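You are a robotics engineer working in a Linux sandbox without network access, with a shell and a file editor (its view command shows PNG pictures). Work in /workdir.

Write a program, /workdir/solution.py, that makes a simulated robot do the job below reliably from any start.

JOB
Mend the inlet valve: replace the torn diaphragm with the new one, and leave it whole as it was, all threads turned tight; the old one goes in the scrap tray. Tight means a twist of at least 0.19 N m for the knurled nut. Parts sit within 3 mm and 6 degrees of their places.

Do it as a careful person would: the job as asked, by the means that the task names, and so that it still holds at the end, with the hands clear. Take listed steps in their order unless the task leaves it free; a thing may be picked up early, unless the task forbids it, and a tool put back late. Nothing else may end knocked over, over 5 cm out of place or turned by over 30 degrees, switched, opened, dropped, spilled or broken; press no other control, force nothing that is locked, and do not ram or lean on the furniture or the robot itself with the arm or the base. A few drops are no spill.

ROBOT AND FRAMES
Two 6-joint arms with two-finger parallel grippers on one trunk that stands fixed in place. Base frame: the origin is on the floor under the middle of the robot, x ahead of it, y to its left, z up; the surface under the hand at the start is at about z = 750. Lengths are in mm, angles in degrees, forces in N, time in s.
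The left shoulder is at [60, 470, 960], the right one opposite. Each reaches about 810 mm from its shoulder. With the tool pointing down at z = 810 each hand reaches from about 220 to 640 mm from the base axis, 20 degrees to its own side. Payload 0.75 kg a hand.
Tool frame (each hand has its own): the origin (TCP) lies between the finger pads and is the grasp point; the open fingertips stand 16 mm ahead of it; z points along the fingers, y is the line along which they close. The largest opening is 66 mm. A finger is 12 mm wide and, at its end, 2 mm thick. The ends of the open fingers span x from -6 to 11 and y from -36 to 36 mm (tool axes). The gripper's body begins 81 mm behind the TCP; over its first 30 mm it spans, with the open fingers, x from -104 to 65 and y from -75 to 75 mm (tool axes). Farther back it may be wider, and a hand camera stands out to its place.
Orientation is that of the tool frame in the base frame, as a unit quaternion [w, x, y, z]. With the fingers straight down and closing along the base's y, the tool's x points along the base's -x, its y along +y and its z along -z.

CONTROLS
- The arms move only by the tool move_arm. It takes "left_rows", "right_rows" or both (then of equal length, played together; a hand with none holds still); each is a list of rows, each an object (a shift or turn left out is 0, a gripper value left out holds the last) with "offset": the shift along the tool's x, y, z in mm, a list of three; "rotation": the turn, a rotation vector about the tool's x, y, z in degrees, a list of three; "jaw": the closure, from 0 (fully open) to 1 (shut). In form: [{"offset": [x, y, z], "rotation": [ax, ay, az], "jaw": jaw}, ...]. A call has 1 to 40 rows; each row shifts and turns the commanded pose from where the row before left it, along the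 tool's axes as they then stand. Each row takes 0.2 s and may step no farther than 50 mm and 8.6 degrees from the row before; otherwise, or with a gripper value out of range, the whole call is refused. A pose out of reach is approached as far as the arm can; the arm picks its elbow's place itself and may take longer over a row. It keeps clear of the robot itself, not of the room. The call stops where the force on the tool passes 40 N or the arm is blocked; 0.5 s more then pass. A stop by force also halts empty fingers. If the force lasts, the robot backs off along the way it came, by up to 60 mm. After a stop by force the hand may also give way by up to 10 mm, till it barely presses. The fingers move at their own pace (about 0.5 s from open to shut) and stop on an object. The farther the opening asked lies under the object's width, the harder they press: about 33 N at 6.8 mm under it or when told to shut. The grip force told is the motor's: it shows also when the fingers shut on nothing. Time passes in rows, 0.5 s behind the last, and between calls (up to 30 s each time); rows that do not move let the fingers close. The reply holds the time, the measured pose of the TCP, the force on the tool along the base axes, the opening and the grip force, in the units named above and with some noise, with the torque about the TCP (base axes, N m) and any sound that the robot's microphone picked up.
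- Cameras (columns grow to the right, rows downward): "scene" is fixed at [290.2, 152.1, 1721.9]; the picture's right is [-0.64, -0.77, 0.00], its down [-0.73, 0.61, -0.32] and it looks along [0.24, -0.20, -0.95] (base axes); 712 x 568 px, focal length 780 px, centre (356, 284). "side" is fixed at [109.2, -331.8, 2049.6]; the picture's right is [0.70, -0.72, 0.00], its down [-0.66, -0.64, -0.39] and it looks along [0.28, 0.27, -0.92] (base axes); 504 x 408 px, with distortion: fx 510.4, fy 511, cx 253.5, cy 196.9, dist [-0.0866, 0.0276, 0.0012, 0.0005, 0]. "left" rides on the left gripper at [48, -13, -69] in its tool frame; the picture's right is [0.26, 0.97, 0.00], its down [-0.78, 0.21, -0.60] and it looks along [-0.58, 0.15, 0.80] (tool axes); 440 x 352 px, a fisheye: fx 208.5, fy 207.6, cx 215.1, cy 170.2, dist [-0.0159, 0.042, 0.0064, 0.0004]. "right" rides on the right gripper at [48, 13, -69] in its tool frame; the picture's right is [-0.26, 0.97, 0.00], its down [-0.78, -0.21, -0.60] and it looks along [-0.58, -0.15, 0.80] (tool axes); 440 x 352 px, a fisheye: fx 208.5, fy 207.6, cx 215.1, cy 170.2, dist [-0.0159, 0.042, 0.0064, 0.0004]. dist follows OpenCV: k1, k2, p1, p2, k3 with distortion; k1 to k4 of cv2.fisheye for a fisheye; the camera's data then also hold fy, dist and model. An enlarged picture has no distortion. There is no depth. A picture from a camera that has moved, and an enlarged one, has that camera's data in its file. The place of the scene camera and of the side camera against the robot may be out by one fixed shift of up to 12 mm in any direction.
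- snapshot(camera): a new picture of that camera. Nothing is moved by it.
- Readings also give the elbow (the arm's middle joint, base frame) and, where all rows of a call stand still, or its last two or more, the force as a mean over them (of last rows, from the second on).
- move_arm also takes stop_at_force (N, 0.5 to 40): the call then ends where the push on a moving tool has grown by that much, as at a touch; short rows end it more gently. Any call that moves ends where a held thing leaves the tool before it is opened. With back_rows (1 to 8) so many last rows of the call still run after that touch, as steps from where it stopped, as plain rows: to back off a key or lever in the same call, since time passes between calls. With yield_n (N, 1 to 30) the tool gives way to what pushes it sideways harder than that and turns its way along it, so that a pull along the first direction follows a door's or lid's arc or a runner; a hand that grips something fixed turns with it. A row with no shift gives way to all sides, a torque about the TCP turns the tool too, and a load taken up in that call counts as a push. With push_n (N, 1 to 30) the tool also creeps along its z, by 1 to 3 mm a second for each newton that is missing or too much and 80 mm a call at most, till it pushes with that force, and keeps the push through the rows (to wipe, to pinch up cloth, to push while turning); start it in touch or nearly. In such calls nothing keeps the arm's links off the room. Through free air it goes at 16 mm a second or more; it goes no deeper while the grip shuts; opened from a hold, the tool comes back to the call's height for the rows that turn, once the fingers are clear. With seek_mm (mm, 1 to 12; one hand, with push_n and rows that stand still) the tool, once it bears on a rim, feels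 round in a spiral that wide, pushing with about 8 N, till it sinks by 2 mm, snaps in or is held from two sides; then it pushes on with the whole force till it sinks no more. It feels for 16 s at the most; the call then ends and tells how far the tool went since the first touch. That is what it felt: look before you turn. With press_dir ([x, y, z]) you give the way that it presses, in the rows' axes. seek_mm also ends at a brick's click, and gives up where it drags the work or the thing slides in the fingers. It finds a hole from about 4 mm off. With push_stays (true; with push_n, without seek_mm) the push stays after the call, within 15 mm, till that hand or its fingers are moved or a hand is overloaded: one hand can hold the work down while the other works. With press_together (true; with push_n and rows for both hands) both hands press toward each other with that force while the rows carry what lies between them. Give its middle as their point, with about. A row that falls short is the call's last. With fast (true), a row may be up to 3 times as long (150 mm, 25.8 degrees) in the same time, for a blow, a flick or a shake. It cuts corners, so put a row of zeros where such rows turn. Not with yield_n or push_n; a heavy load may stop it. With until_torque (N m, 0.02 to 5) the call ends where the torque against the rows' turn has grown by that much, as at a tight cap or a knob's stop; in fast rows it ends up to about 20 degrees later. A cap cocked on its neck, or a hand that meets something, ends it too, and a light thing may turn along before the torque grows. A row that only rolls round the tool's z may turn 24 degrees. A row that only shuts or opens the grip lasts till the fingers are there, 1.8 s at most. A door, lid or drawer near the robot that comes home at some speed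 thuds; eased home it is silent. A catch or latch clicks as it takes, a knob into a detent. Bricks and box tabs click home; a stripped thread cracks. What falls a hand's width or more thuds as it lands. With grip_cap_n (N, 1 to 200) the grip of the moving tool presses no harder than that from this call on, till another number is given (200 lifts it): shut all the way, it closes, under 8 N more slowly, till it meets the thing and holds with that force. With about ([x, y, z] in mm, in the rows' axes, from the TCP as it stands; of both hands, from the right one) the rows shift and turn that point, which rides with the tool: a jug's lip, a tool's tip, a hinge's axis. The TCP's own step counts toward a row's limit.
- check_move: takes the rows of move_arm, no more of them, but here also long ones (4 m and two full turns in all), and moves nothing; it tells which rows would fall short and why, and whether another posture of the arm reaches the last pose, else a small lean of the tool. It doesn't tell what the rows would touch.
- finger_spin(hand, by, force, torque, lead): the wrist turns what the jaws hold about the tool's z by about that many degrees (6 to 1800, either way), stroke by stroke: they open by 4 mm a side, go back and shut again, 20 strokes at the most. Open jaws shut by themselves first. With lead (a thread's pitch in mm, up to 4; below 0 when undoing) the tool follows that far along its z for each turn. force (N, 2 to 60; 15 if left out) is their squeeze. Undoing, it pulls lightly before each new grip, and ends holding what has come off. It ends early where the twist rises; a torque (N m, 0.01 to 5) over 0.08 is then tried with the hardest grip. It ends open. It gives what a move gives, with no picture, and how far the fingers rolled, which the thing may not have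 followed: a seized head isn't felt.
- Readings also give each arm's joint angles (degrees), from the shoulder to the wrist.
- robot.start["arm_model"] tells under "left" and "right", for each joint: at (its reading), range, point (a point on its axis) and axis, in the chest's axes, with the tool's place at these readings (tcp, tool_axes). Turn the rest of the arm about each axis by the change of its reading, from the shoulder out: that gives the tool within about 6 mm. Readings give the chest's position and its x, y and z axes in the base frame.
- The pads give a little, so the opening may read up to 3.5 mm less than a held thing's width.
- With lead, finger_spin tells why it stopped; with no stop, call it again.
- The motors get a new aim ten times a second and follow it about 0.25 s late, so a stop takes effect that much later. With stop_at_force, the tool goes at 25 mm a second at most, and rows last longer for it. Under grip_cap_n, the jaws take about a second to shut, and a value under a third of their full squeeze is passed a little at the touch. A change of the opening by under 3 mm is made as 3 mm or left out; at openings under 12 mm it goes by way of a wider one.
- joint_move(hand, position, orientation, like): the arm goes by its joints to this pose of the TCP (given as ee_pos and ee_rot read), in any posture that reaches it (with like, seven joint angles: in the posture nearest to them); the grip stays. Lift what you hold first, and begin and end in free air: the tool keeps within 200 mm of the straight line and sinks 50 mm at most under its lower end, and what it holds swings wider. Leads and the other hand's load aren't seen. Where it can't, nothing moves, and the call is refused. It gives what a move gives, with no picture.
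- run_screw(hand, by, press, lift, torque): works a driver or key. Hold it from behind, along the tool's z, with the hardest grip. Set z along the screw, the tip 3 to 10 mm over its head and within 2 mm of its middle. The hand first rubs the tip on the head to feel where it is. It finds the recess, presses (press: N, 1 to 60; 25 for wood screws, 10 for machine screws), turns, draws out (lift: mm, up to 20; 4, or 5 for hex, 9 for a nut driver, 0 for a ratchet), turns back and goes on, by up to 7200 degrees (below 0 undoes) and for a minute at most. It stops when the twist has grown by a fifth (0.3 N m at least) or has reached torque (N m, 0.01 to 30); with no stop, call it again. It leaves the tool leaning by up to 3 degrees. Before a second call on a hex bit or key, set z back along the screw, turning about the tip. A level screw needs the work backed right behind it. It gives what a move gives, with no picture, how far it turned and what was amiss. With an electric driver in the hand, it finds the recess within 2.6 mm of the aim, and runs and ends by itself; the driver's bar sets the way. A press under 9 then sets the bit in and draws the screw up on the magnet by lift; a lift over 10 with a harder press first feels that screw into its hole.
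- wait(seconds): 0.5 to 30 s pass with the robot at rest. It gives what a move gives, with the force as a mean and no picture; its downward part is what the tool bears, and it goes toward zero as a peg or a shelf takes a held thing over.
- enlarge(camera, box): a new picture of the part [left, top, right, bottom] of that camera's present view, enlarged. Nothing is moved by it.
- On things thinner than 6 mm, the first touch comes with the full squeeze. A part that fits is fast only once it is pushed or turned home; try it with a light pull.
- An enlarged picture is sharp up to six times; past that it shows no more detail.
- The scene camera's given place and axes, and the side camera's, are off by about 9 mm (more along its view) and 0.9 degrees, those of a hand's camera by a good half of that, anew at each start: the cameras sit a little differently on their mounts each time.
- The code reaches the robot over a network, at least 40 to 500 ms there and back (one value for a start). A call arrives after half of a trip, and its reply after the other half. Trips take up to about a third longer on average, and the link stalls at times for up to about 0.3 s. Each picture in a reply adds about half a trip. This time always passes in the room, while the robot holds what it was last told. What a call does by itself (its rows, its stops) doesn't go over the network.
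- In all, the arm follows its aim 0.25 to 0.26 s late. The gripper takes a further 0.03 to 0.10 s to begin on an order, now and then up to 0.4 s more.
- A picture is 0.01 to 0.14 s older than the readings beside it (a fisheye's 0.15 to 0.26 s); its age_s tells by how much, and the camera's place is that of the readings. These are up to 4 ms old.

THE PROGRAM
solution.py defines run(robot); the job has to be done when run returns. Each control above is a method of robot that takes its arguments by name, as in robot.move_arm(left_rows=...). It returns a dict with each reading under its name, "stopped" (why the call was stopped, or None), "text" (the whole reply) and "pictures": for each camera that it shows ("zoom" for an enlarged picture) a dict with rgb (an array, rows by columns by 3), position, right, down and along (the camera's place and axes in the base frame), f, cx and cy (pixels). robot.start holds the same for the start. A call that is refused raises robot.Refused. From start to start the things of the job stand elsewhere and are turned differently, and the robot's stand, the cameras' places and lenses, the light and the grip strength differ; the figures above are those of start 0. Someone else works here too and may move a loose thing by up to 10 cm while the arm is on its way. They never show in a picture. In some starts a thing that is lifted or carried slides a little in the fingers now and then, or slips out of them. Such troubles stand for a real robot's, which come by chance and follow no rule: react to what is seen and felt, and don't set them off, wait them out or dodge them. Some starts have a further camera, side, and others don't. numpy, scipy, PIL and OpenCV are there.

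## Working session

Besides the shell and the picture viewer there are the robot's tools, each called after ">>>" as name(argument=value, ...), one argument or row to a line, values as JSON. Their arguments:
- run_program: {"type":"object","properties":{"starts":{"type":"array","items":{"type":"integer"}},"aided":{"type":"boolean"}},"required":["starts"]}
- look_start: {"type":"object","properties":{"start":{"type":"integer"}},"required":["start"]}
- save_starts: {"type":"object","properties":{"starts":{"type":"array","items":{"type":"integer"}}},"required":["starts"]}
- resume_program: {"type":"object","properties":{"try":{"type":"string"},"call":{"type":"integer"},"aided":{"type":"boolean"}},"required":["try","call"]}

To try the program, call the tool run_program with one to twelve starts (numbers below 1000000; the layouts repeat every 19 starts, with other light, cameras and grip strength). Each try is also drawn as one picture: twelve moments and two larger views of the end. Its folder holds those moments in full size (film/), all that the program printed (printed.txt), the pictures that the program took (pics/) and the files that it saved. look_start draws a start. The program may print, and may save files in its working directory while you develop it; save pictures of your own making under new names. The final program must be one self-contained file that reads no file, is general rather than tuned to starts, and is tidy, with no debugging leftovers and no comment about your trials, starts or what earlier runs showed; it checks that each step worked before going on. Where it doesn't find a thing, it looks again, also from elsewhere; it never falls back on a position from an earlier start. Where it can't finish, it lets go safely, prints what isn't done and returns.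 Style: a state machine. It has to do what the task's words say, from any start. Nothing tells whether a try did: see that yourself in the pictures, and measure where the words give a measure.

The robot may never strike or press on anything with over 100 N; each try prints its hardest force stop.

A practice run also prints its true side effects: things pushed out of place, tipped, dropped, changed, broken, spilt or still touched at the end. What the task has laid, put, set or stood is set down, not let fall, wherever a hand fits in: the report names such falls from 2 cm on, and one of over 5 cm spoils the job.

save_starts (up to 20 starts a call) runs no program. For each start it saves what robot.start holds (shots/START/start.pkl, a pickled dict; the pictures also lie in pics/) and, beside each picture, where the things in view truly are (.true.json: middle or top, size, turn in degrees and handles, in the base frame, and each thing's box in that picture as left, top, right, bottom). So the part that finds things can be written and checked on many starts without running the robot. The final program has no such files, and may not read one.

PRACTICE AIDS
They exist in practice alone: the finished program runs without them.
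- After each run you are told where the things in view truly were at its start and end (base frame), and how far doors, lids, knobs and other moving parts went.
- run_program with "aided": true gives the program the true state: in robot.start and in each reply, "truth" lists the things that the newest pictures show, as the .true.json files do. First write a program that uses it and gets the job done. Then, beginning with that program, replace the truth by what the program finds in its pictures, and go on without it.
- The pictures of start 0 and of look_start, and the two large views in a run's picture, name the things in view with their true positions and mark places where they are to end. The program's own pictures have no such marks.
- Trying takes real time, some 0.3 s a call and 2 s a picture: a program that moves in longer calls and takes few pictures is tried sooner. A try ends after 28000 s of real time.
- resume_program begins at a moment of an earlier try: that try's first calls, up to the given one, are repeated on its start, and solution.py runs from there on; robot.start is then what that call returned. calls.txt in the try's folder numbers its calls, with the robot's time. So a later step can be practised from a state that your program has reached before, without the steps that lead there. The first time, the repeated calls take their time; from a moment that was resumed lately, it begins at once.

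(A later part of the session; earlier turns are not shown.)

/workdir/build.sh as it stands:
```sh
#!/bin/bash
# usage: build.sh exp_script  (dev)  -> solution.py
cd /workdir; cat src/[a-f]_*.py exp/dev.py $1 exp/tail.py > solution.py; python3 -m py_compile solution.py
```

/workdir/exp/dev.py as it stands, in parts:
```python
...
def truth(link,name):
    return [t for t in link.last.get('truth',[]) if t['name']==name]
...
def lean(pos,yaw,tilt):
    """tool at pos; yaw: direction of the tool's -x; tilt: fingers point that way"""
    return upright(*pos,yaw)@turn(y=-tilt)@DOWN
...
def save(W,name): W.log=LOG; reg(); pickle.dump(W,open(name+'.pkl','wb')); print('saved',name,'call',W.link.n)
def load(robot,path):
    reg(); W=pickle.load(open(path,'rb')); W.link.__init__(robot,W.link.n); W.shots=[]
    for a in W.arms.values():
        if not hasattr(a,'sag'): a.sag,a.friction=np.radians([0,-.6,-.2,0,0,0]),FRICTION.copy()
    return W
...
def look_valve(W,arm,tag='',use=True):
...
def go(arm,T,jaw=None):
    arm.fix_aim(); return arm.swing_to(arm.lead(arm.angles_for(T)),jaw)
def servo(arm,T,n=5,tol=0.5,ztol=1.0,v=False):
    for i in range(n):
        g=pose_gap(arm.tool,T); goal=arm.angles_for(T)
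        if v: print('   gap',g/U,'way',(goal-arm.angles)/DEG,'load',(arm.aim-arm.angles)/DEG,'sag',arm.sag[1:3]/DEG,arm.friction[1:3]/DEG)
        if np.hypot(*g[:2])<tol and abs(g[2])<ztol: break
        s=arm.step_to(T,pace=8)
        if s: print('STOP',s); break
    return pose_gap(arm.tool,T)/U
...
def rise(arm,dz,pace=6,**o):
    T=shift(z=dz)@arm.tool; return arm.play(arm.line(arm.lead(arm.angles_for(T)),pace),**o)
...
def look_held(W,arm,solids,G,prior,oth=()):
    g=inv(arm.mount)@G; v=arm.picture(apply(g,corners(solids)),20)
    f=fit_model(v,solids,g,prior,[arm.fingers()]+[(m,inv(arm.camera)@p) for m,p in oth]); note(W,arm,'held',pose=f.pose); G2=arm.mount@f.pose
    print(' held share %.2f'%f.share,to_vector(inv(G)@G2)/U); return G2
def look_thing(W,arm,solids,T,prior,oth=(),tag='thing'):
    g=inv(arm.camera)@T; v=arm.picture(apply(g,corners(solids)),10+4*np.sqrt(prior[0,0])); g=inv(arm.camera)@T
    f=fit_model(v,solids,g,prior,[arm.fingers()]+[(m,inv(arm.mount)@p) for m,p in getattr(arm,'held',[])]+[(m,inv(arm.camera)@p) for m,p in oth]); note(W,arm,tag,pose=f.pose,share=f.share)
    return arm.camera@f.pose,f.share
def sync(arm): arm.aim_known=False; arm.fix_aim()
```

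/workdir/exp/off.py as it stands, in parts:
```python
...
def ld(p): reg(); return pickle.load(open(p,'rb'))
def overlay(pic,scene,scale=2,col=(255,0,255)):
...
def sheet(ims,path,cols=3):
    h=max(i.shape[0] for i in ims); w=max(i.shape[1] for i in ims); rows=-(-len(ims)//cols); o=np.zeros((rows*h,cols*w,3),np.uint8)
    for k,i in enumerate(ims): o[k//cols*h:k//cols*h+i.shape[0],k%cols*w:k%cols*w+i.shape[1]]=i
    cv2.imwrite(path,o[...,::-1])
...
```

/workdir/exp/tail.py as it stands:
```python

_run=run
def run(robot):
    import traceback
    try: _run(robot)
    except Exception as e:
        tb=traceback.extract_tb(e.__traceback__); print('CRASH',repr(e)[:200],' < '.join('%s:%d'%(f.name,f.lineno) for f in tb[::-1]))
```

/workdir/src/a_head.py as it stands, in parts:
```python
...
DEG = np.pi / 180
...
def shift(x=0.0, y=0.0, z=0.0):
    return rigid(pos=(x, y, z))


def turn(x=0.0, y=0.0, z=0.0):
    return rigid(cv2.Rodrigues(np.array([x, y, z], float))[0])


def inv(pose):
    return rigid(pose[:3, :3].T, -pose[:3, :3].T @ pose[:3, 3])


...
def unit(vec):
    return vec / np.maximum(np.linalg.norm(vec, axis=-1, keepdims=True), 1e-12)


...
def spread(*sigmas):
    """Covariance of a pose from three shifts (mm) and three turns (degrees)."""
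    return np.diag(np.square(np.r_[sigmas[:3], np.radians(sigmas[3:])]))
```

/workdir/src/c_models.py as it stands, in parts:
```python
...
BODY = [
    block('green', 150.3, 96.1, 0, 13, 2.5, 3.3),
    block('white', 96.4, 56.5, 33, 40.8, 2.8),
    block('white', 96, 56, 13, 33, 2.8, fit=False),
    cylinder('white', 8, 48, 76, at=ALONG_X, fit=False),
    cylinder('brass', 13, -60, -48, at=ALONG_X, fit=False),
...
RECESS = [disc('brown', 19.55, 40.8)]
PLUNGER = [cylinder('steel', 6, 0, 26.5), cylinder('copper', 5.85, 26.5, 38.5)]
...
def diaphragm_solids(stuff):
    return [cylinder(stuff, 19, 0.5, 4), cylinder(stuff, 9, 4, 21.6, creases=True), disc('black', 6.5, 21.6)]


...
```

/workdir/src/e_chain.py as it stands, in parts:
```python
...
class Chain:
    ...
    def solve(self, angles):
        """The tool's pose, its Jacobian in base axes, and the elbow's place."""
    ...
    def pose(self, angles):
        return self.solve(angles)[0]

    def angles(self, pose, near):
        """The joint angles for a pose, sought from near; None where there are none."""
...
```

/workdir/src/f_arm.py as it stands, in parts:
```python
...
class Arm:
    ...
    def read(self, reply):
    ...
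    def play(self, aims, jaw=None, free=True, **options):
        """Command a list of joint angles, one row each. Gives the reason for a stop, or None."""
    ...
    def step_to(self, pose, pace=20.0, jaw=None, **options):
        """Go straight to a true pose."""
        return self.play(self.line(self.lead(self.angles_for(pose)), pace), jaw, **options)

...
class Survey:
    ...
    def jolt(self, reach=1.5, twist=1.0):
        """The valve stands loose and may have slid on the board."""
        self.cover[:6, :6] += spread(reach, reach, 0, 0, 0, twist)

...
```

>>> resume_program(
  try="018_start4",
  call=460,
  aided=true,
)

```text
start 4: the program ran to its end; ended at 753 s after 102 calls; force stops 0; side effects: inlet plunger is still touched; picture: runs/021_start4/film.png
truly, at the start (base frame, mm): inlet valve body middle [428.0, -96.0, 816.0], turned -89.0 degrees; new diaphragm middle [411.0, -233.0, 770.0], turned -100.0 degrees; valve bonnet middle [428.0, -96.0, 832.0], turned -89.0 degrees; spacer ring middle [428.0, -96.0, 819.0], turned -89.0 degrees; solenoid coil middle [416.0, -96.0, 839.0], turned -89.0 degrees; yoke plate middle [428.0, -96.0, 857.0], turned -89.0 degrees; coil plug middle [393.0, -97.0, 842.0], turned -89.0 degrees; knurled nut middle [427.0, -58.0, 869.0], turned -89.0 degrees; knurled nut middle [429.0, -134.0, 869.0], turned -89.0 degrees; inlet scrap top [435.0, 186.0, 763.0], turned -100.0 degrees; scrap tray middle [435.0, 186.0, 770.0], turned -100.0 degrees; inlet valve parts board middle [456.0, -36.0, 754.0], turned -100.0 degrees
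truly, at the end (base frame, mm): inlet valve body middle [427.0, -95.0, 816.0], turned -87.0 degrees; new diaphragm middle [411.0, -233.0, 770.0], turned -100.0 degrees; plunger middle [426.0, -93.0, 844.0], turned -89.0 degrees; return spring middle [426.0, -92.0, 860.0], turned -89.0 degrees; valve bonnet middle [287.0, -228.0, 787.0], turned -88.0 degrees; spacer ring middle [289.0, -228.0, 775.0], turned -88.0 degrees; solenoid coil middle [382.0, -323.0, 778.0], turned -44.0 degrees; yoke plate middle [453.0, -303.0, 763.0], turned 1.0 degrees; coil plug middle [366.0, -340.0, 778.0], turned -44.0 degrees; knurled nut middle [500.0, -253.0, 766.0], turned -13.0 degrees; knurled nut middle [501.0, -211.0, 766.0], turned 29.0 degrees; torn diaphragm middle [427.0, -95.0, 800.0], turned -89.0 degrees; inlet scrap top [435.0, 186.0, 763.0], turned -100.0 degrees; inlet valve parts board middle [456.0, -36.0, 754.0], turned -100.0 degrees; scrap tray middle [435.0, 186.0, 770.0], turned -100.0 degrees; inlet valve leaflet middle [758.0, 107.0, 883.0], turned -96.0 degrees
 held share 0.72 [-0.72  0.32 -0.87 -0.26  1.53 -0.  ]
(0, 0) share 0.64 hover [0.94 1.93 3.67] push [ 0.65  1.75 -2.27] end [ 0.75  2.4  -6.81] F [-4.  -4.2  7.9] 
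(0.9, 0) share 0.58 hover [1.84 2.22 4.2 ] push [ 0.44 -0.3  -4.02] end [  0.09  -0.83 -10.41] F [2.6 2.9 8.8] 
(0, 0.9) share 0.52 hover [0.08 0.25 2.04] push [ 2.21  1.29 -0.91] end [ 1.86  3.1  -5.33] F [ 0.4 -0.7  8. ] 
STOP stopped in row 3 (right hand): it sank and bears again, or is held from two sides; the com
t: 693.9
left_ee_pos: [331.8, 436.6, 998.4]
left_ee_rot: [0.007, 0.046, 0.999, 0.024]
left_wrist_force: [1.4, -0.1, 0.5]
left_mean force: [7.03, -1.48, 1.2]
left_moment: [-0.03, 0.35, 0.0]
left_opening: 65.8
left_grip_force: 0.0
left_joint angles: [9.1, -15.1, 0.0, 118.0, -2.9, 76.5, 4.4]
left_elbow: [39.9, 472.9, 1265.1]
right_ee_pos: [423.6, -86.7, 819.2]
right_ee_rot: [0.006, 0.714, 0.699, 0.03
(-1.6, 0) share 0.54 hover [-1.93  0.73  2.48] push [-1.08 -0.17 -0.98] end [  1.02   0.5  -18.48] F [-1.6  -1.37 10.64] 13.6s stopped in row 3 (right hand): it sank and bears again, or is held from two sides; the commanded pose is now the measured one
(0, -1.6) share 0.55 hover [ 0.4  -1.98  2.68] push [-1.14 -1.38 -3.85] end [ 0.09 -1.38 -9.99] F [-0.4 -1.2  5.7] 
(2, 2) share 0.54 hover [1.84 2.05 2.83] push [ 2.02  3.43 -1.43] end [  6.39   8.   -17.43] F [-1.02 -0.99 10.65] 18.0s None
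(-2, 1.5) share 0.55 hover [-2.17  1.32  1.9 ] push [-2.98  0.24 -4.03] end [ -1.85   1.51 -10.18] F [-1.1 -1.2  4. ] 
 held share 0.57 [-3.97  0.16  3.82  0.43 -4.52 -0.  ]
saved end call 562
```

```bash
cd /workdir && cat > /tmp/a.py <<'E'
exec(open('/workdir/exp/off.py').read())
W=ld('runs/021_start4/end.pkl')
D=diaphragm_solids('brown')[1:]
ims=[overlay(s['rgb'],[(D,s['pose'])],1) for s in W.shots if s['tag']=='sock']+[overlay(s['rgb'],[(PLUNGER,s['pose'])],1) for s in W.shots if s['tag']=='held']
sheet(ims,'/tmp/o.png')
for s in W.shots:
    if s['tag'] in('sock','held'):
        tool=s['cam']@inv(s['mount']); print(s['tag'],tool[:3,3],s['opening'],[(t['name'][:4],t['centre'],t['tilt']) for t in s['truth'] if t['name'] in('plunger','return spring','torn diaphragm')], (s['cam']@s['pose'])[:3,3])
E
python3 /tmp/a.py
```

```text
held [423.91 -99.65 893.03] 10.4 [('plun', [427.0, -95.0, 879.0], 0), ('retu', [427.0, -95.0, 895.0], 0), ('torn', [427.0, -95.0, 800.0], 0)] [ 423.99 -100.34  865.66]
sock [421.81 -96.46 851.69] 10.4 [('plun', [425.0, -92.0, 838.0], 0), ('retu', [424.0, -92.0, 854.0], 0), ('torn', [427.0, -95.0, 800.0], 0)] [424.67 -99.6  791.83]
sock [424.18 -97.12 855.11] 10.4 [('plun', [427.0, -92.0, 842.0], 2), ('retu', [427.0, -93.0, 858.0], 2), ('torn', [427.0, -95.0, 800.0], 0)] [424.35 -99.93 791.8 ]
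sock [422.96 -98.29 853.18] 10.4 [('plun', [426.0, -94.0, 840.0], 1), ('retu', [426.0, -94.0, 856.0], 1), ('torn', [426.0, -95.0, 800.0], 0)] [423.18 -99.82 791.8 ]
sock [423.28 -97.6  854.13] 10.4 [('plun', [426.0, -93.0, 841.0], 1), ('retu', [426.0, -94.0, 857.0], 1), ('torn', [426.0, -95.0, 800.0], 0)] [423.17 -99.61 791.78]
sock [422.53 -98.91 854.53] 10.4 [('plun', [426.0, -95.0, 848.0], 1), ('retu', [426.0, -95.0, 864.0], 1), ('torn', [426.0, -95.0, 800.0], 0)] [423.53 -99.7  791.8 ]
sock [423.58 -98.06 854.73] 10.4 [('plun', [427.0, -95.0, 848.0], 1), ('retu', [427.0, -94.0, 864.0], 1), ('torn', [427.0, -96.0, 800.0], 0)] [ 423.88 -100.1   791.81]
sock [422.12 -99.84 852.38] 10.4 [('plun', [425.0, -97.0, 848.0], 0), ('retu', [426.0, -96.0, 864.0], 0), ('torn', [427.0, -95.0, 800.0], 0)] [424.31 -99.5  791.74]
held [422.62 -96.27 847.93] 10.4 [('plun', [426.0, -93.0, 844.0], 1), ('retu', [426.0, -92.0, 860.0], 1), ('torn', [427.0, -95.0, 800.0], 0)] [ 422.77 -100.83  824.47]
```

View /tmp/o.png

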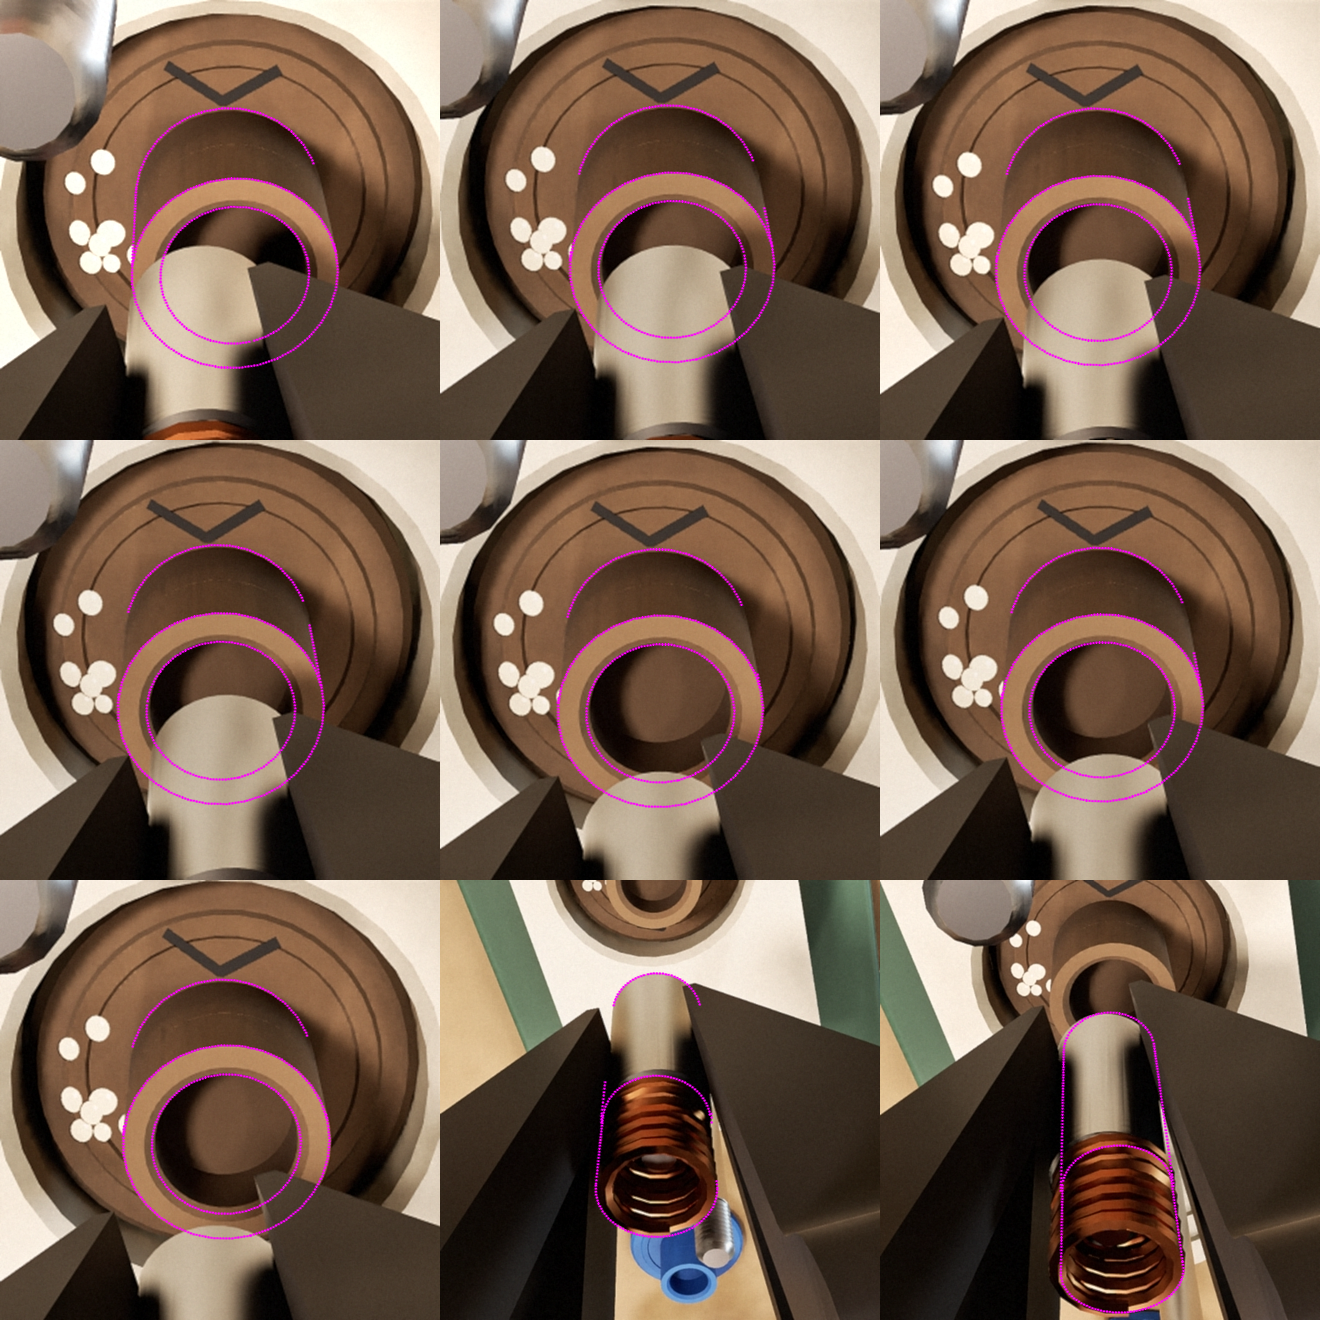

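```bash
cd /workdir
cat > exp/e9.py <<'E'

def run(robot):
    W=load(robot,'/workdir/runs/018_start4/end.pkl'); L,R=W.arms['left'],W.arms['right']
    try:
        W.on={'rec':(RECESS,np.eye(4))}
        G=look_held(W,R,PLUNGER,shift(z=26.5)@turn(x=np.pi),spread(1.5,.5,1.5,1,3,.1)); R.held=[(PLUNGER,G)]
        R.aim=R.angles+np.radians([0,-1.3,-.35,0,0,0]); R.sag=np.radians([0,-1.3,-.35,0,0,0]); R.friction=np.radians([.14,.75,.25,.19,.15,.18])
        sync(R); look_valve(W,R); D=diaphragm_solids('brown')[1:]
        base=R.tool.copy()
        def at(S,dz,off): 
            P=base@G; P[:3,3]=S[:3,3]+[off[0],off[1],21.6+dz]; return P@inv(G)
        def sock(tag): return look_thing(W,R,D,W.survey.valve@shift(z=30.4),spread(1.2,1.2,1.2,.2,.2,.1),[(BODY,W.survey.valve)],tag)
        for off in((0,0),(1,0),(0,1),(-1.5,0),(0,-1.5),(1.5,1.5),(-1.5,1.5),(2.5,0),(0,-2.5),(0,0)):
            S=W.survey.valve@shift(z=30.4); servo(R,at(S,14,(0,0)),n=2); look_valve(W,R)
            S,sh=sock('sock')
            servo(R,at(S,2.5,off),n=7,tol=.4,ztol=1.2)
            rel=lambda:(R.tool@G)[:3,3]-S[:3,3]-[0,0,21.6]
            out=[rel()]
            for dz in(-4,-10):
                R.step_to(at(S,dz,off),pace=3,free=False); S2,_=sock('push'); out+=[rel(),S2[:3,3]-S[:3,3],truth(W.link,'plunger')[0]['centre'][2]-827.5,R.force[2]]
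            print(off,*out)
            rise(R,16,pace=4); W.survey.jolt(.7,.5)
        look_held(W,R,PLUNGER,G,spread(1.5,.5,1.5,1,3,.1))
    finally:
        save(W,'end')
E
./build.sh exp/e9.py
```

```text
(no output)
```

>>> resume_program(
  try="018_start4",
  call=460,
  aided=true,
)

```text
start 4: the program ran to its end; ended at 752 s after 137 calls; force stops 0; side effects: inlet plunger is still touched; picture: runs/022_start4/film.png
truly, at the start (base frame, mm): inlet valve body middle [428.0, -96.0, 816.0], turned -89.0 degrees; new diaphragm middle [411.0, -233.0, 770.0], turned -100.0 degrees; valve bonnet middle [428.0, -96.0, 832.0], turned -89.0 degrees; spacer ring middle [428.0, -96.0, 819.0], turned -89.0 degrees; solenoid coil middle [416.0, -96.0, 839.0], turned -89.0 degrees; yoke plate middle [428.0, -96.0, 857.0], turned -89.0 degrees; coil plug middle [393.0, -97.0, 842.0], turned -89.0 degrees; knurled nut middle [427.0, -58.0, 869.0], turned -89.0 degrees; knurled nut middle [429.0, -134.0, 869.0], turned -89.0 degrees; inlet scrap top [435.0, 186.0, 763.0], turned -100.0 degrees; scrap tray middle [435.0, 186.0, 770.0], turned -100.0 degrees; inlet valve parts board middle [456.0, -36.0, 754.0], turned -100.0 degrees
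truly, at the end (base frame, mm): inlet valve body middle [426.0, -95.0, 816.0], turned -87.0 degrees; new diaphragm middle [411.0, -233.0, 770.0], turned -100.0 degrees; plunger middle [430.0, -92.0, 840.0], turned -87.0 degrees; return spring middle [429.0, -93.0, 856.0], turned -87.0 degrees; valve bonnet middle [287.0, -228.0, 787.0], turned -88.0 degrees; spacer ring middle [289.0, -229.0, 775.0], turned -88.0 degrees; solenoid coil middle [382.0, -323.0, 778.0], turned -44.0 degrees; yoke plate middle [453.0, -304.0, 763.0], turned 1.0 degrees; coil plug middle [366.0, -340.0, 778.0], turned -44.0 degrees; knurled nut middle [499.0, -253.0, 766.0], turned -13.0 degrees; knurled nut middle [501.0, -211.0, 766.0], turned 29.0 degrees; torn diaphragm middle [427.0, -95.0, 800.0], turned -88.0 degrees; inlet scrap top [435.0, 186.0, 763.0], turned -100.0 degrees; inlet valve parts board middle [456.0, -36.0, 754.0], turned -100.0 degrees; scrap tray middle [435.0, 186.0, 770.0], turned -100.0 degrees; inlet valve leaflet middle [758.0, 107.0, 883.0], turned -96.0 degrees
 held share 0.72 [-0.72  0.32 -0.88 -0.26  1.52 -0.  ]
(0, 0) [0.71 0.4  3.02] [-0.41 -0.29 -3.21] [ 0.09 -1.9   0.71] -3.5 3.1 [ 0.9   0.81 -5.54] [ 2.39 -1.82  0.4 ] -6.5 3.6
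(1, 0) [ 0.64 -0.04  2.31] [ 1.06  0.28 -4.84] [ 0.96 -1.31  0.54] -5.5 3.5 [ 1.27  1.17 -9.14] [-0.17  0.31 -0.1 ] -9.5 5.7
(0, 1) [0.06 1.31 2.35] [ 0.67  2.67 -1.59] [ 0.34  0.63 -0.37] -1.5 5.2 [ 0.65  3.86 -4.88] [-0.38 -0.32  0.13] -5.5 8.6
(-1.5, 0) [-1.29  0.16  1.88] [-1.8   0.46 -2.77] [-0.71  0.8  -0.72] -2.5 4.6 [-0.94  0.86 -8.83] [ 0.43 -0.42  0.26] -9.5 4.0
(0, -1.5) [ 0.13 -1.14  1.55] [ 0.66 -0.37 -2.03] [ 0.23  0.04 -0.25] -2.5 4.9 [ 0.58 -0.92 -8.63] [ 0.4  -1.13  0.33] -8.5 4.1
(1.5, 1.5) [1.53 1.63 3.66] [ 2.26  3.02 -2.18] [ 0.89  0.91 -0.33] -1.5 4.3 [ 2.98  3.72 -5.43] [ 1.23  2.04 -0.9 ] -4.5 7.2
(-1.5, 1.5) [-1.78  1.5   2.06] [-1.25  2.86 -2.87] [ 0.09  0.99 -0.29] -2.5 5.8 [-1.83  3.26 -6.69] [-0.3   2.83 -0.97] -6.5 7.1
(2.5, 0) [2.58 0.53 3.26] [ 2.89  2.04 -2.84] [ 0.21  0.97 -0.45] -2.5 5.1 [ 4.38  2.17 -5.95] [ 0.83  2.03 -1.01] -5.5 8.6
(0, -2.5) [-0.1  -2.21  3.24] [ 1.17 -0.72 -2.67] [ 0.92 -0.15 -0.33] -2.5 6.0 [ 1.29 -0.65 -8.58] [ 0.54 -1.14  0.58] -8.5 4.8
(0, 0) [-0.11  0.18  2.75] [ 1.08  1.32 -1.95] [ 0.76 -0.8   0.28] -1.5 4.8 [ 2.57  2.63 -4.79] [ 1.71  2.79 -1.49] -4.5 7.0
 held share 0.77 [-0.    0.07  0.09 -0.19 -1.11  0.  ]
saved end call 597
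```

```bash
cd /workdir && cat > /tmp/a.py <<'E'
exec(open('/workdir/exp/off.py').read())
W=ld('runs/022_start4/end.pkl')
P=[s for s in W.shots if s['tag']=='push']
ims=[cv2.resize(P[i]['rgb']['rgb'],None,fx=.7,fy=.7,interpolation=cv2.INTER_AREA) for i in(2,4,10,18,3,5,11,19)]
sheet(ims,'/tmp/o.png',4)
for i in(2,3,4,5,10,11,18,19):
    s=P[i]; tool=s['cam']@inv(s['mount']); print(i,tool[:3,3],s['opening'],[(t['name'][:4],t['centre'],t['tilt']) for t in s['truth'] if t['name'] in('plunger','torn diaphragm','inlet valve body')])
E
python3 /tmp/a.py
```

```text
2 [424.79 -99.53 836.02] 10.4 [('inle', [426.0, -95.0, 816.0], 0), ('plun', [427.0, -95.0, 822.0], 0), ('torn', [427.0, -95.0, 800.0], 0)]
3 [424.97 -98.73 831.72] 10.4 [('inle', [426.0, -95.0, 816.0], 0), ('plun', [427.0, -94.0, 818.0], 0), ('torn', [427.0, -94.0, 799.0], 0)]
4 [425.06 -96.51 838.97] 10.4 [('inle', [426.0, -95.0, 816.0], 0), ('plun', [428.0, -92.0, 826.0], 0), ('torn', [427.0, -95.0, 799.0], 0)]
5 [424.98 -95.46 835.67] 10.4 [('inle', [426.0, -95.0, 816.0], 0), ('plun', [427.0, -91.0, 822.0], 1), ('torn', [427.0, -95.0, 797.0], 0)]
10 [425.57 -96.65 838.53] 10.4 [('inle', [426.0, -95.0, 816.0], 0), ('plun', [428.0, -92.0, 826.0], 1), ('torn', [426.0, -95.0, 799.0], 0)]
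11 [426.23 -96.01 835.29] 10.4 [('inle', [426.0, -95.0, 816.0], 0), ('plun', [429.0, -91.0, 823.0], 1), ('torn', [426.0, -95.0, 798.0], 0)]
18 [425.08 -98.65 838.91] 10.4 [('inle', [426.0, -95.0, 816.0], 0), ('plun', [428.0, -94.0, 826.0], 1), ('torn', [427.0, -95.0, 800.0], 1)]
19 [426.44 -97.48 836.07] 10.4 [('inle', [426.0, -95.0, 816.0], 0), ('plun', [429.0, -93.0, 823.0], 1), ('torn', [427.0, -95.0, 798.0], 4)]
```

View /tmp/o.png

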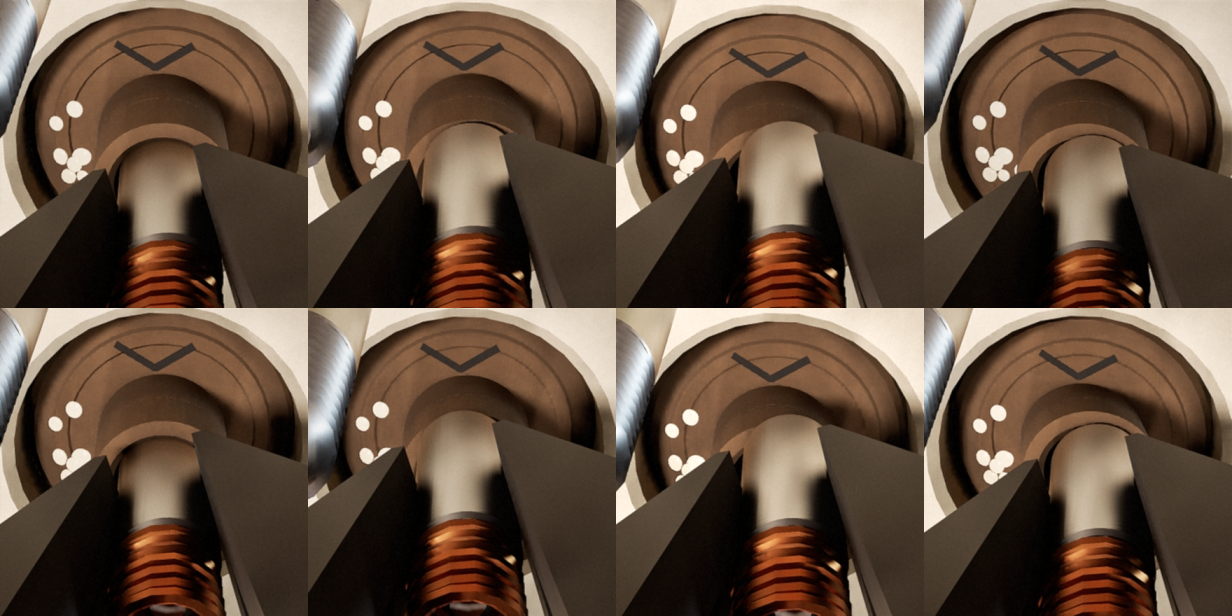

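```bash
cd /workdir
cat > /tmp/a.py <<'E'
exec(open('/workdir/exp/off.py').read())
W=ld('runs/022_start4/end.pkl'); R=W.arms['right']; ch=R.chain
u=unit(np.r_[425-60,-99+470]); 
for i,(side,q0,a0,q1,a1,F,M,n,known,t) in enumerate(W.log):
    p0,p1=ch.pose(q0),ch.pose(q1); d=p1[:3,3]-p0[:3,3]
    if i>=len(W.log)-42: print(n,'dz %5.1f rad %5.1f tan %5.1f'%(d[2],d[:2]@u,d[1]*u[0]-d[0]*u[1]),'dq',(q1-q0)/DEG,'load',(a1-q1)/DEG,'F %.1f %.1f'%(F[:2]@u,F[2]))
print(R.sag/DEG,R.friction/DEG,R.angles/DEG); J=ch.solve(R.angles)[1]; print(J[2]*DEG,u@J[:2]*DEG)
E
python3 /tmp/a.py
```

```text
1 dz   5.8 rad  -2.6 tan  -0.1 dq [-0.14 -0.85  0.37  0.39  0.63  0.01] load [-0.07 -2.22  0.04  0.09 -0.05  0.08] F 17.9 -5.4
3 dz  -2.8 rad  -2.7 tan   0.5 dq [ 0.13  0.05  0.45 -0.2   0.06  0.11] load [ 0.08 -0.35 -0.36 -0.05 -0.17 -0.03] F -9.0 1.2
2 dz -10.0 rad   2.2 tan   0.9 dq [ 0.13  1.03  0.15 -0.12 -1.46  0.21] load [ 0.09 -0.39  0.01  0.15 -0.53 -0.12] F -0.4 3.8
1 dz  -1.6 rad  -0.8 tan   0.3 dq [-0.   -0.02  0.37  0.11 -0.34 -0.11] load [-0.16 -0.65 -0.17  0.29 -0.26 -0.01] F -1.8 2.1
3 dz  -4.7 rad   0.8 tan   0.3 dq [-0.01  0.23  0.56  0.09 -1.25 -0.01] load [-0.17 -0.09 -0.44  0.17  0.13  0.  ] F 1.0 5.8
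2 dz  -3.8 rad  -0.2 tan   0.1 dq [-0.04  0.52 -0.19  0.15  0.04 -0.14] load [-0.17 -0.11 -0.27  0.04 -0.61  0.09] F -14.1 7.1
10 dz  13.0 rad   0.5 tan  -0.5 dq [-0.   -0.76 -1.27 -0.13  2.31 -0.09] load [-0.08 -2.69 -0.26  0.21 -0.12  0.11] F 3.2 -8.0
2 dz   9.9 rad  -0.2 tan  -2.0 dq [-0.21 -1.07 -0.03 -0.    0.72  0.01] load [-0.25 -2.3  -0.47  0.21  0.14 -0.02] F 13.5 -4.2
3 dz  -2.6 rad  -0.7 tan  -1.1 dq [-0.12  0.38 -0.18  0.02  0.29 -0.11] load [-0.15 -0.57 -0.36  0.19 -0.08  0.1 ] F -6.7 2.8
2 dz -10.8 rad   2.5 tan  -1.4 dq [-0.17  1.15  0.1   0.04 -1.52 -0.1 ] load [-0.25 -0.49 -0.03  0.17 -0.03 -0.28] F 0.1 3.2
1 dz  -1.3 rad  -0.4 tan  -0.7 dq [-0.08  0.11  0.06  0.02 -0.04 -0.18] load [-0.2  -0.54 -0.17  0.15  0.36 -0.15] F -0.7 2.5
1 dz   0.5 rad  -1.4 tan  -0.0 dq [ 0.01  0.02 -0.17 -0.03  0.65  0.01] load [-0.17 -0.87 -0.32  0.18 -0.18 -0.12] F -14.1 -0.5
2 dz   0.6 rad   0.7 tan   0.4 dq [ 0.03 -0.05 -0.03  0.03 -0.12  0.01] load [-0.25 -2.39  0.12  0.15 -0.41 -0.13] F 16.4 -3.8
1 dz  -1.3 rad  -0.2 tan  -0.6 dq [-0.05  0.02  0.24 -0.04 -0.31 -0.11] load [-0.21 -2.14 -0.05  0.19 -0.17 -0.02] F 17.1 -3.5
1 dz  -0.3 rad  -0.7 tan  -0.3 dq [-0.06 -0.    0.06  0.09  0.1  -0.13] load [-0.11 -2.14 -0.56  0.1   0.04  0.11] F -0.3 -5.8
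1 dz   2.0 rad   1.5 tan   0.4 dq [ 0.07 -0.   -0.4  -0.08  0.19  0.14] load [ 0.1  -2.14 -0.3   0.19 -0.19  0.19] F -1.6 -6.4
9 dz  -6.0 rad   0.8 tan   0.6 dq [ 0.09  0.43  0.44 -0.07 -1.19  0.21] load [-0.04 -0.48  0.13  0.26 -0.12 -0.03] F -2.3 5.1
3 dz  -3.1 rad   0.8 tan  -1.1 dq [-0.12  0.22  0.25 -0.01 -0.76 -0.3 ] load [-0.24 -0.19  0.16  0.28 -0.05 -0.01] F 2.6 8.6
10 dz  13.9 rad  -1.5 tan  -0.2 dq [-0.03 -1.13 -0.78  0.08  2.33 -0.16] load [-0.11 -2.51 -0.54  0.16 -0.1   0.08] F 2.7 -7.2
1 dz   7.3 rad  -1.4 tan   2.1 dq [ 0.23 -0.94  0.24 -0.02  0.56  0.21] load [ 0.09 -2.24 -0.25  0.18  0.43  0.32] F 17.1 -4.4
3 dz  -3.5 rad  -1.8 tan   0.7 dq [ 0.07  0.38 -0.01  0.04  0.31  0.34] load [-0.03 -0.6  -0.72  0.14  0.26  0.03] F -14.8 -0.1
2 dz  -7.8 rad   0.2 tan  -4.1 dq [-0.46  0.45  0.77  0.03 -1.47 -0.27] load [-0.07 -0.69  0.29  0.11 -0.45 -0.18] F 0.6 4.3
2 dz  -2.3 rad  -1.7 tan   1.6 dq [ 0.21  0.02  0.43 -0.1  -0.21 -0.09] load [ 0.04 -2.56  0.27  0.21 -0.31 -0.08] F 19.5 -5.0
1 dz   0.2 rad  -0.7 tan   0.1 dq [-0.01 -0.26  0.46  0.07 -0.36 -0.07] load [-0.24 -2.41 -0.09  0.14  0.1  -0.  ] F 19.4 -3.5
2 dz  -0.8 rad  -0.6 tan  -0.1 dq [-0.04  0.05  0.06  0.08  0.07 -0.16] load [-0.21 -0.6  -0.87  0.06  0.42  0.15] F -13.6 -0.1
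1 dz   1.5 rad   0.4 tan  -0.3 dq [ 0.   -0.07 -0.17 -0.1   0.21  0.33] load [-0.18 -0.46 -0.96  0.02  0.29  0.04] F -14.9 0.0
1 dz   0.4 rad   0.7 tan  -0.0 dq [-0.01  0.1  -0.26  0.02  0.14 -0.01] load [-0.17 -0.44 -0.84  0.04  0.09 -0.01] F -14.2 -0.5
4 dz  -5.9 rad   1.2 tan   0.0 dq [-0.01  0.38  0.53  0.01 -1.42  0.06] load [-0.16 -0.26 -0.35  0.03  0.17 -0.07] F 0.6 6.0
3 dz  -6.1 rad  -0.1 tan  -0.3 dq [-0.04  0.63  0.06  0.02 -0.48 -0.06] load [-0.2  -0.4  -0.06  0.07 -0.09 -0.25] F -1.1 4.8
10 dz  15.5 rad   0.0 tan   0.1 dq [ 0.02 -1.07 -1.22 -0.01  2.58 -0.14] load [-0.16 -2.49 -0.55  0.12 -0.13  0.04] F 3.9 -7.1
1 dz   7.8 rad   0.8 tan   1.0 dq [ 0.15 -0.46 -0.73 -0.12  1.13  0.19] load [ 0.08 -2.35 -0.67  0.25  0.33 -0.15] F 4.1 -7.3
3 dz   0.6 rad  -0.3 tan   0.5 dq [-0.    0.01 -0.15  0.17  0.31  0.  ] load [ 0.03 -0.44 -0.45  0.27  0.08 -0.15] F -2.3 2.4
2 dz -12.7 rad   0.4 tan  -0.8 dq [-0.11  1.09  0.57  0.05 -1.61 -0.21] load [-0.19 -0.66  0.28  0.21 -0.33 -0.1 ] F 0.9 4.2
3 dz  -1.0 rad  -2.0 tan   0.4 dq [ 0.03 -0.21  0.6   0.05 -0.22 -0.12] load [-0.17 -2.43 -0.03  0.17 -0.05  0.06] F 19.0 -3.6
1 dz   0.1 rad  -0.6 tan  -0.1 dq [ 0.   -0.05  0.07 -0.01  0.1  -0.03] load [-0.17 -2.1  -0.85  0.18  0.24  0.1 ] F 2.3 -6.8
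2 dz   0.8 rad   1.5 tan  -0.2 dq [-0.03  0.01 -0.17 -0.   -0.18  0.43] load [-0.15 -0.56 -0.88  0.18  0.37 -0.12] F 0.6 2.2
1 dz   0.0 rad   0.1 tan  -0.0 dq [-0.    0.01 -0.02 -0.   -0.01 -0.  ] load [-0.15 -0.8  -0.95  0.18  0.51 -0.37] F -2.6 -1.0
1 dz   0.0 rad   0.0 tan   0.0 dq [0. 0. 0. 0. 0. 0.] load [-0.15 -0.8  -1.02  0.18  0.6  -0.42] F -2.8 -0.9
1 dz   0.3 rad  -0.5 tan  -0.0 dq [-0.01 -0.01 -0.05  0.02  0.22 -0.06] load [-0.14 -0.79 -1.04  0.17  0.46 -0.42] F -11.2 -1.3
5 dz  -4.7 rad   1.3 tan  -0.3 dq [-0.02  0.5   0.06 -0.05 -0.78 -0.31] load [-0.12 -0.5  -0.01  0.22 -0.1  -0.14] F -3.9 4.8
2 dz  -2.6 rad   1.4 tan  -0.4 dq [-0.08  0.29  0.01  0.09 -0.61 -0.07] load [-0.09 -0.26  0.26  0.17 -0.22 -0.06] F 0.4 7.0
11 dz  17.2 rad   0.5 tan  -0.3 dq [-0.01 -1.32 -1.09 -0.06  2.33 -0.09] load [-0.14 -2.34 -0.9   0.3   0.31 -0.03] F 3.2 -8.3
[-0.05 -1.44 -0.58  0.15  0.17 -0.09] [0.14 0.91 0.36 0.12 0.22 0.18] [ 46.71  39.33  71.08  -0.84  65.36 138.23]
[ 0.   -9.29 -5.16 -0.05 -0.26 -0.  ] [-0.15 -1.91 -5.3  -0.09 -3.48 -0.  ]
```

```bash
cd /workdir && cat > exp/e10.py <<'E'

def run(robot):
    W=load(robot,'/workdir/runs/018_start4/end.pkl'); L,R=W.arms['left'],W.arms['right']
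    R.sag=np.radians([0,-1.4,-.4,0,0,0]); go(R,lean((420,-130,930),0,0)); R.aim=R.angles+R.sag; sync(R); W.fr=[]
    def sweep(j,steps,rows=1):
        out=[]; R.play([R.angles+R.sag],free=False); q00=R.angles.copy()
        for d in steps:
            a=R.aim.copy(); b=a.copy(); b[j]+=d*DEG; R.play(list(np.linspace(a,b,rows+1)[1:]),free=False); out.append(((R.angles-q00)[j]/DEG,(R.aim-R.angles-R.sag)[j]/DEG,(R.angles-q00)/DEG))
        print('joint',j,'rows',rows,'\n load',' '.join('%.2f'%o[1] for o in out),'\n others range',np.ptp([o[2] for o in out],axis=0))
    try:
        sweep(4,[.12]*11+[-.12]*18)
        sweep(4,[.8,.3,.3,-1.2,-.3,-.3,1.2,.3,-1.2,-.3],4)
        sweep(3,[.1]*8+[-.1]*12)
        sweep(0,[.06]*8+[-.06]*12)
        sweep(2,[.12]*10+[-.12]*16)
        sweep(1,[.7]+[.2]*9+[-1.6]+[-.2]*8)
        sweep(1,[1.5,.6,.6,-2.4,-.6,2.4,.6,.6],5)
    finally:
        save(W,'end')
E
./build.sh exp/e10.py
```

```text
(no output)
```

>>> resume_program(
  try="018_start4",
  call=460,
)

```text
start 4: the program ran to its end; ended at 757 s after 141 calls; force stops 0; side effects: inlet plunger is still touched; inlet spring is still touched; picture: runs/023_start4/film.png
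truly, at the start (base frame, mm): inlet valve body middle [428.0, -96.0, 816.0], turned -89.0 degrees; new diaphragm middle [411.0, -233.0, 770.0], turned -100.0 degrees; valve bonnet middle [428.0, -96.0, 832.0], turned -89.0 degrees; spacer ring middle [428.0, -96.0, 819.0], turned -89.0 degrees; solenoid coil middle [416.0, -96.0, 839.0], turned -89.0 degrees; yoke plate middle [428.0, -96.0, 857.0], turned -89.0 degrees; coil plug middle [393.0, -97.0, 842.0], turned -89.0 degrees; knurled nut middle [427.0, -58.0, 869.0], turned -89.0 degrees; knurled nut middle [429.0, -134.0, 869.0], turned -89.0 degrees; inlet scrap top [435.0, 186.0, 763.0], turned -100.0 degrees; scrap tray middle [435.0, 186.0, 770.0], turned -100.0 degrees; inlet valve parts board middle [456.0, -36.0, 754.0], turned -100.0 degrees
truly, at the end (base frame, mm): inlet valve body middle [426.0, -95.0, 816.0], turned -87.0 degrees; new diaphragm middle [411.0, -233.0, 770.0], turned -100.0 degrees; plunger middle [426.0, -129.0, 892.0], turned 0.0 degrees; return spring middle [427.0, -129.0, 908.0], turned 0.0 degrees; valve bonnet middle [287.0, -228.0, 787.0], turned -88.0 degrees; spacer ring middle [289.0, -229.0, 775.0], turned -88.0 degrees; solenoid coil middle [382.0, -323.0, 778.0], turned -44.0 degrees; yoke plate middle [453.0, -304.0, 763.0], turned 1.0 degrees; coil plug middle [366.0, -340.0, 778.0], turned -44.0 degrees; knurled nut middle [499.0, -253.0, 766.0], turned -13.0 degrees; knurled nut middle [501.0, -211.0, 766.0], turned 29.0 degrees; torn diaphragm middle [427.0, -95.0, 800.0], turned -87.0 degrees; inlet scrap top [435.0, 186.0, 763.0], turned -100.0 degrees; inlet valve parts board middle [456.0, -36.0, 754.0], turned -100.0 degrees; scrap tray middle [435.0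, 186.0, 770.0], turned -100.0 degrees; inlet valve leaflet middle [758.0, 107.0, 883.0], turned -96.0 degrees
joint 4 rows 1 
 load 0.41 0.38 0.50 0.61 0.10 0.30 0.35 0.41 0.53 0.20 0.29 0.20 0.08 -0.04 -0.16 -0.28 0.08 -0.04 -0.15 -0.21 -0.28 -0.19 -0.14 -0.21 0.02 -0.10 0.18 0.06 -0.06 
 others range [0.04 0.04 0.3  0.25 1.81 0.11]
joint 4 rows 4 
 load 0.31 0.52 0.70 -0.17 -0.29 -0.06 0.23 0.13 -0.33 -0.25 
 others range [0.07 0.03 0.32 0.23 1.31 0.16]
joint 3 rows 1 
 load 0.10 0.20 0.29 0.08 0.18 0.28 0.38 0.45 0.35 0.25 0.15 0.05 -0.05 -0.12 -0.22 -0.32 0.11 0.01 -0.09 -0.19 
 others range [0.03 0.02 0.14 0.56 0.25 0.14]
joint 0 rows 1 
 load 0.07 0.08 0.04 0.10 0.06 0.12 0.04 -0.06 -0.12 -0.18 -0.23 -0.29 -0.28 -0.34 -0.34 -0.22 -0.27 -0.30 -0.31 -0.21 
 others range [0.57 0.07 0.13 0.03 0.15 0.11]
joint 2 rows 1 
 load 0.20 -0.06 -0.03 -0.23 -0.13 -0.06 -0.06 0.02 -0.04 -0.08 -0.20 -0.31 -0.24 -0.21 -0.33 -0.07 -0.19 -0.14 -0.22 -0.21 -0.21 -0.33 -0.04 -0.15 -0.31 0.01 
 others range [0.05 0.08 2.02 0.12 0.67 0.23]
joint 1 rows 1 
 load 0.53 0.67 0.68 0.82 0.80 0.64 0.38 0.54 0.58 0.55 -1.00 -1.22 -1.41 -1.26 -1.44 -1.36 -1.42 -1.34 -1.44 
 others range [0.07 1.78 0.52 0.23 0.67 0.21]
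joint 1 rows 5 
 load 0.72 0.56 0.85 -1.27 -1.23 0.87 0.70 0.67 
 others range [0.1  1.84 0.3  0.08 0.54 0.3 ]
saved end call 601
```

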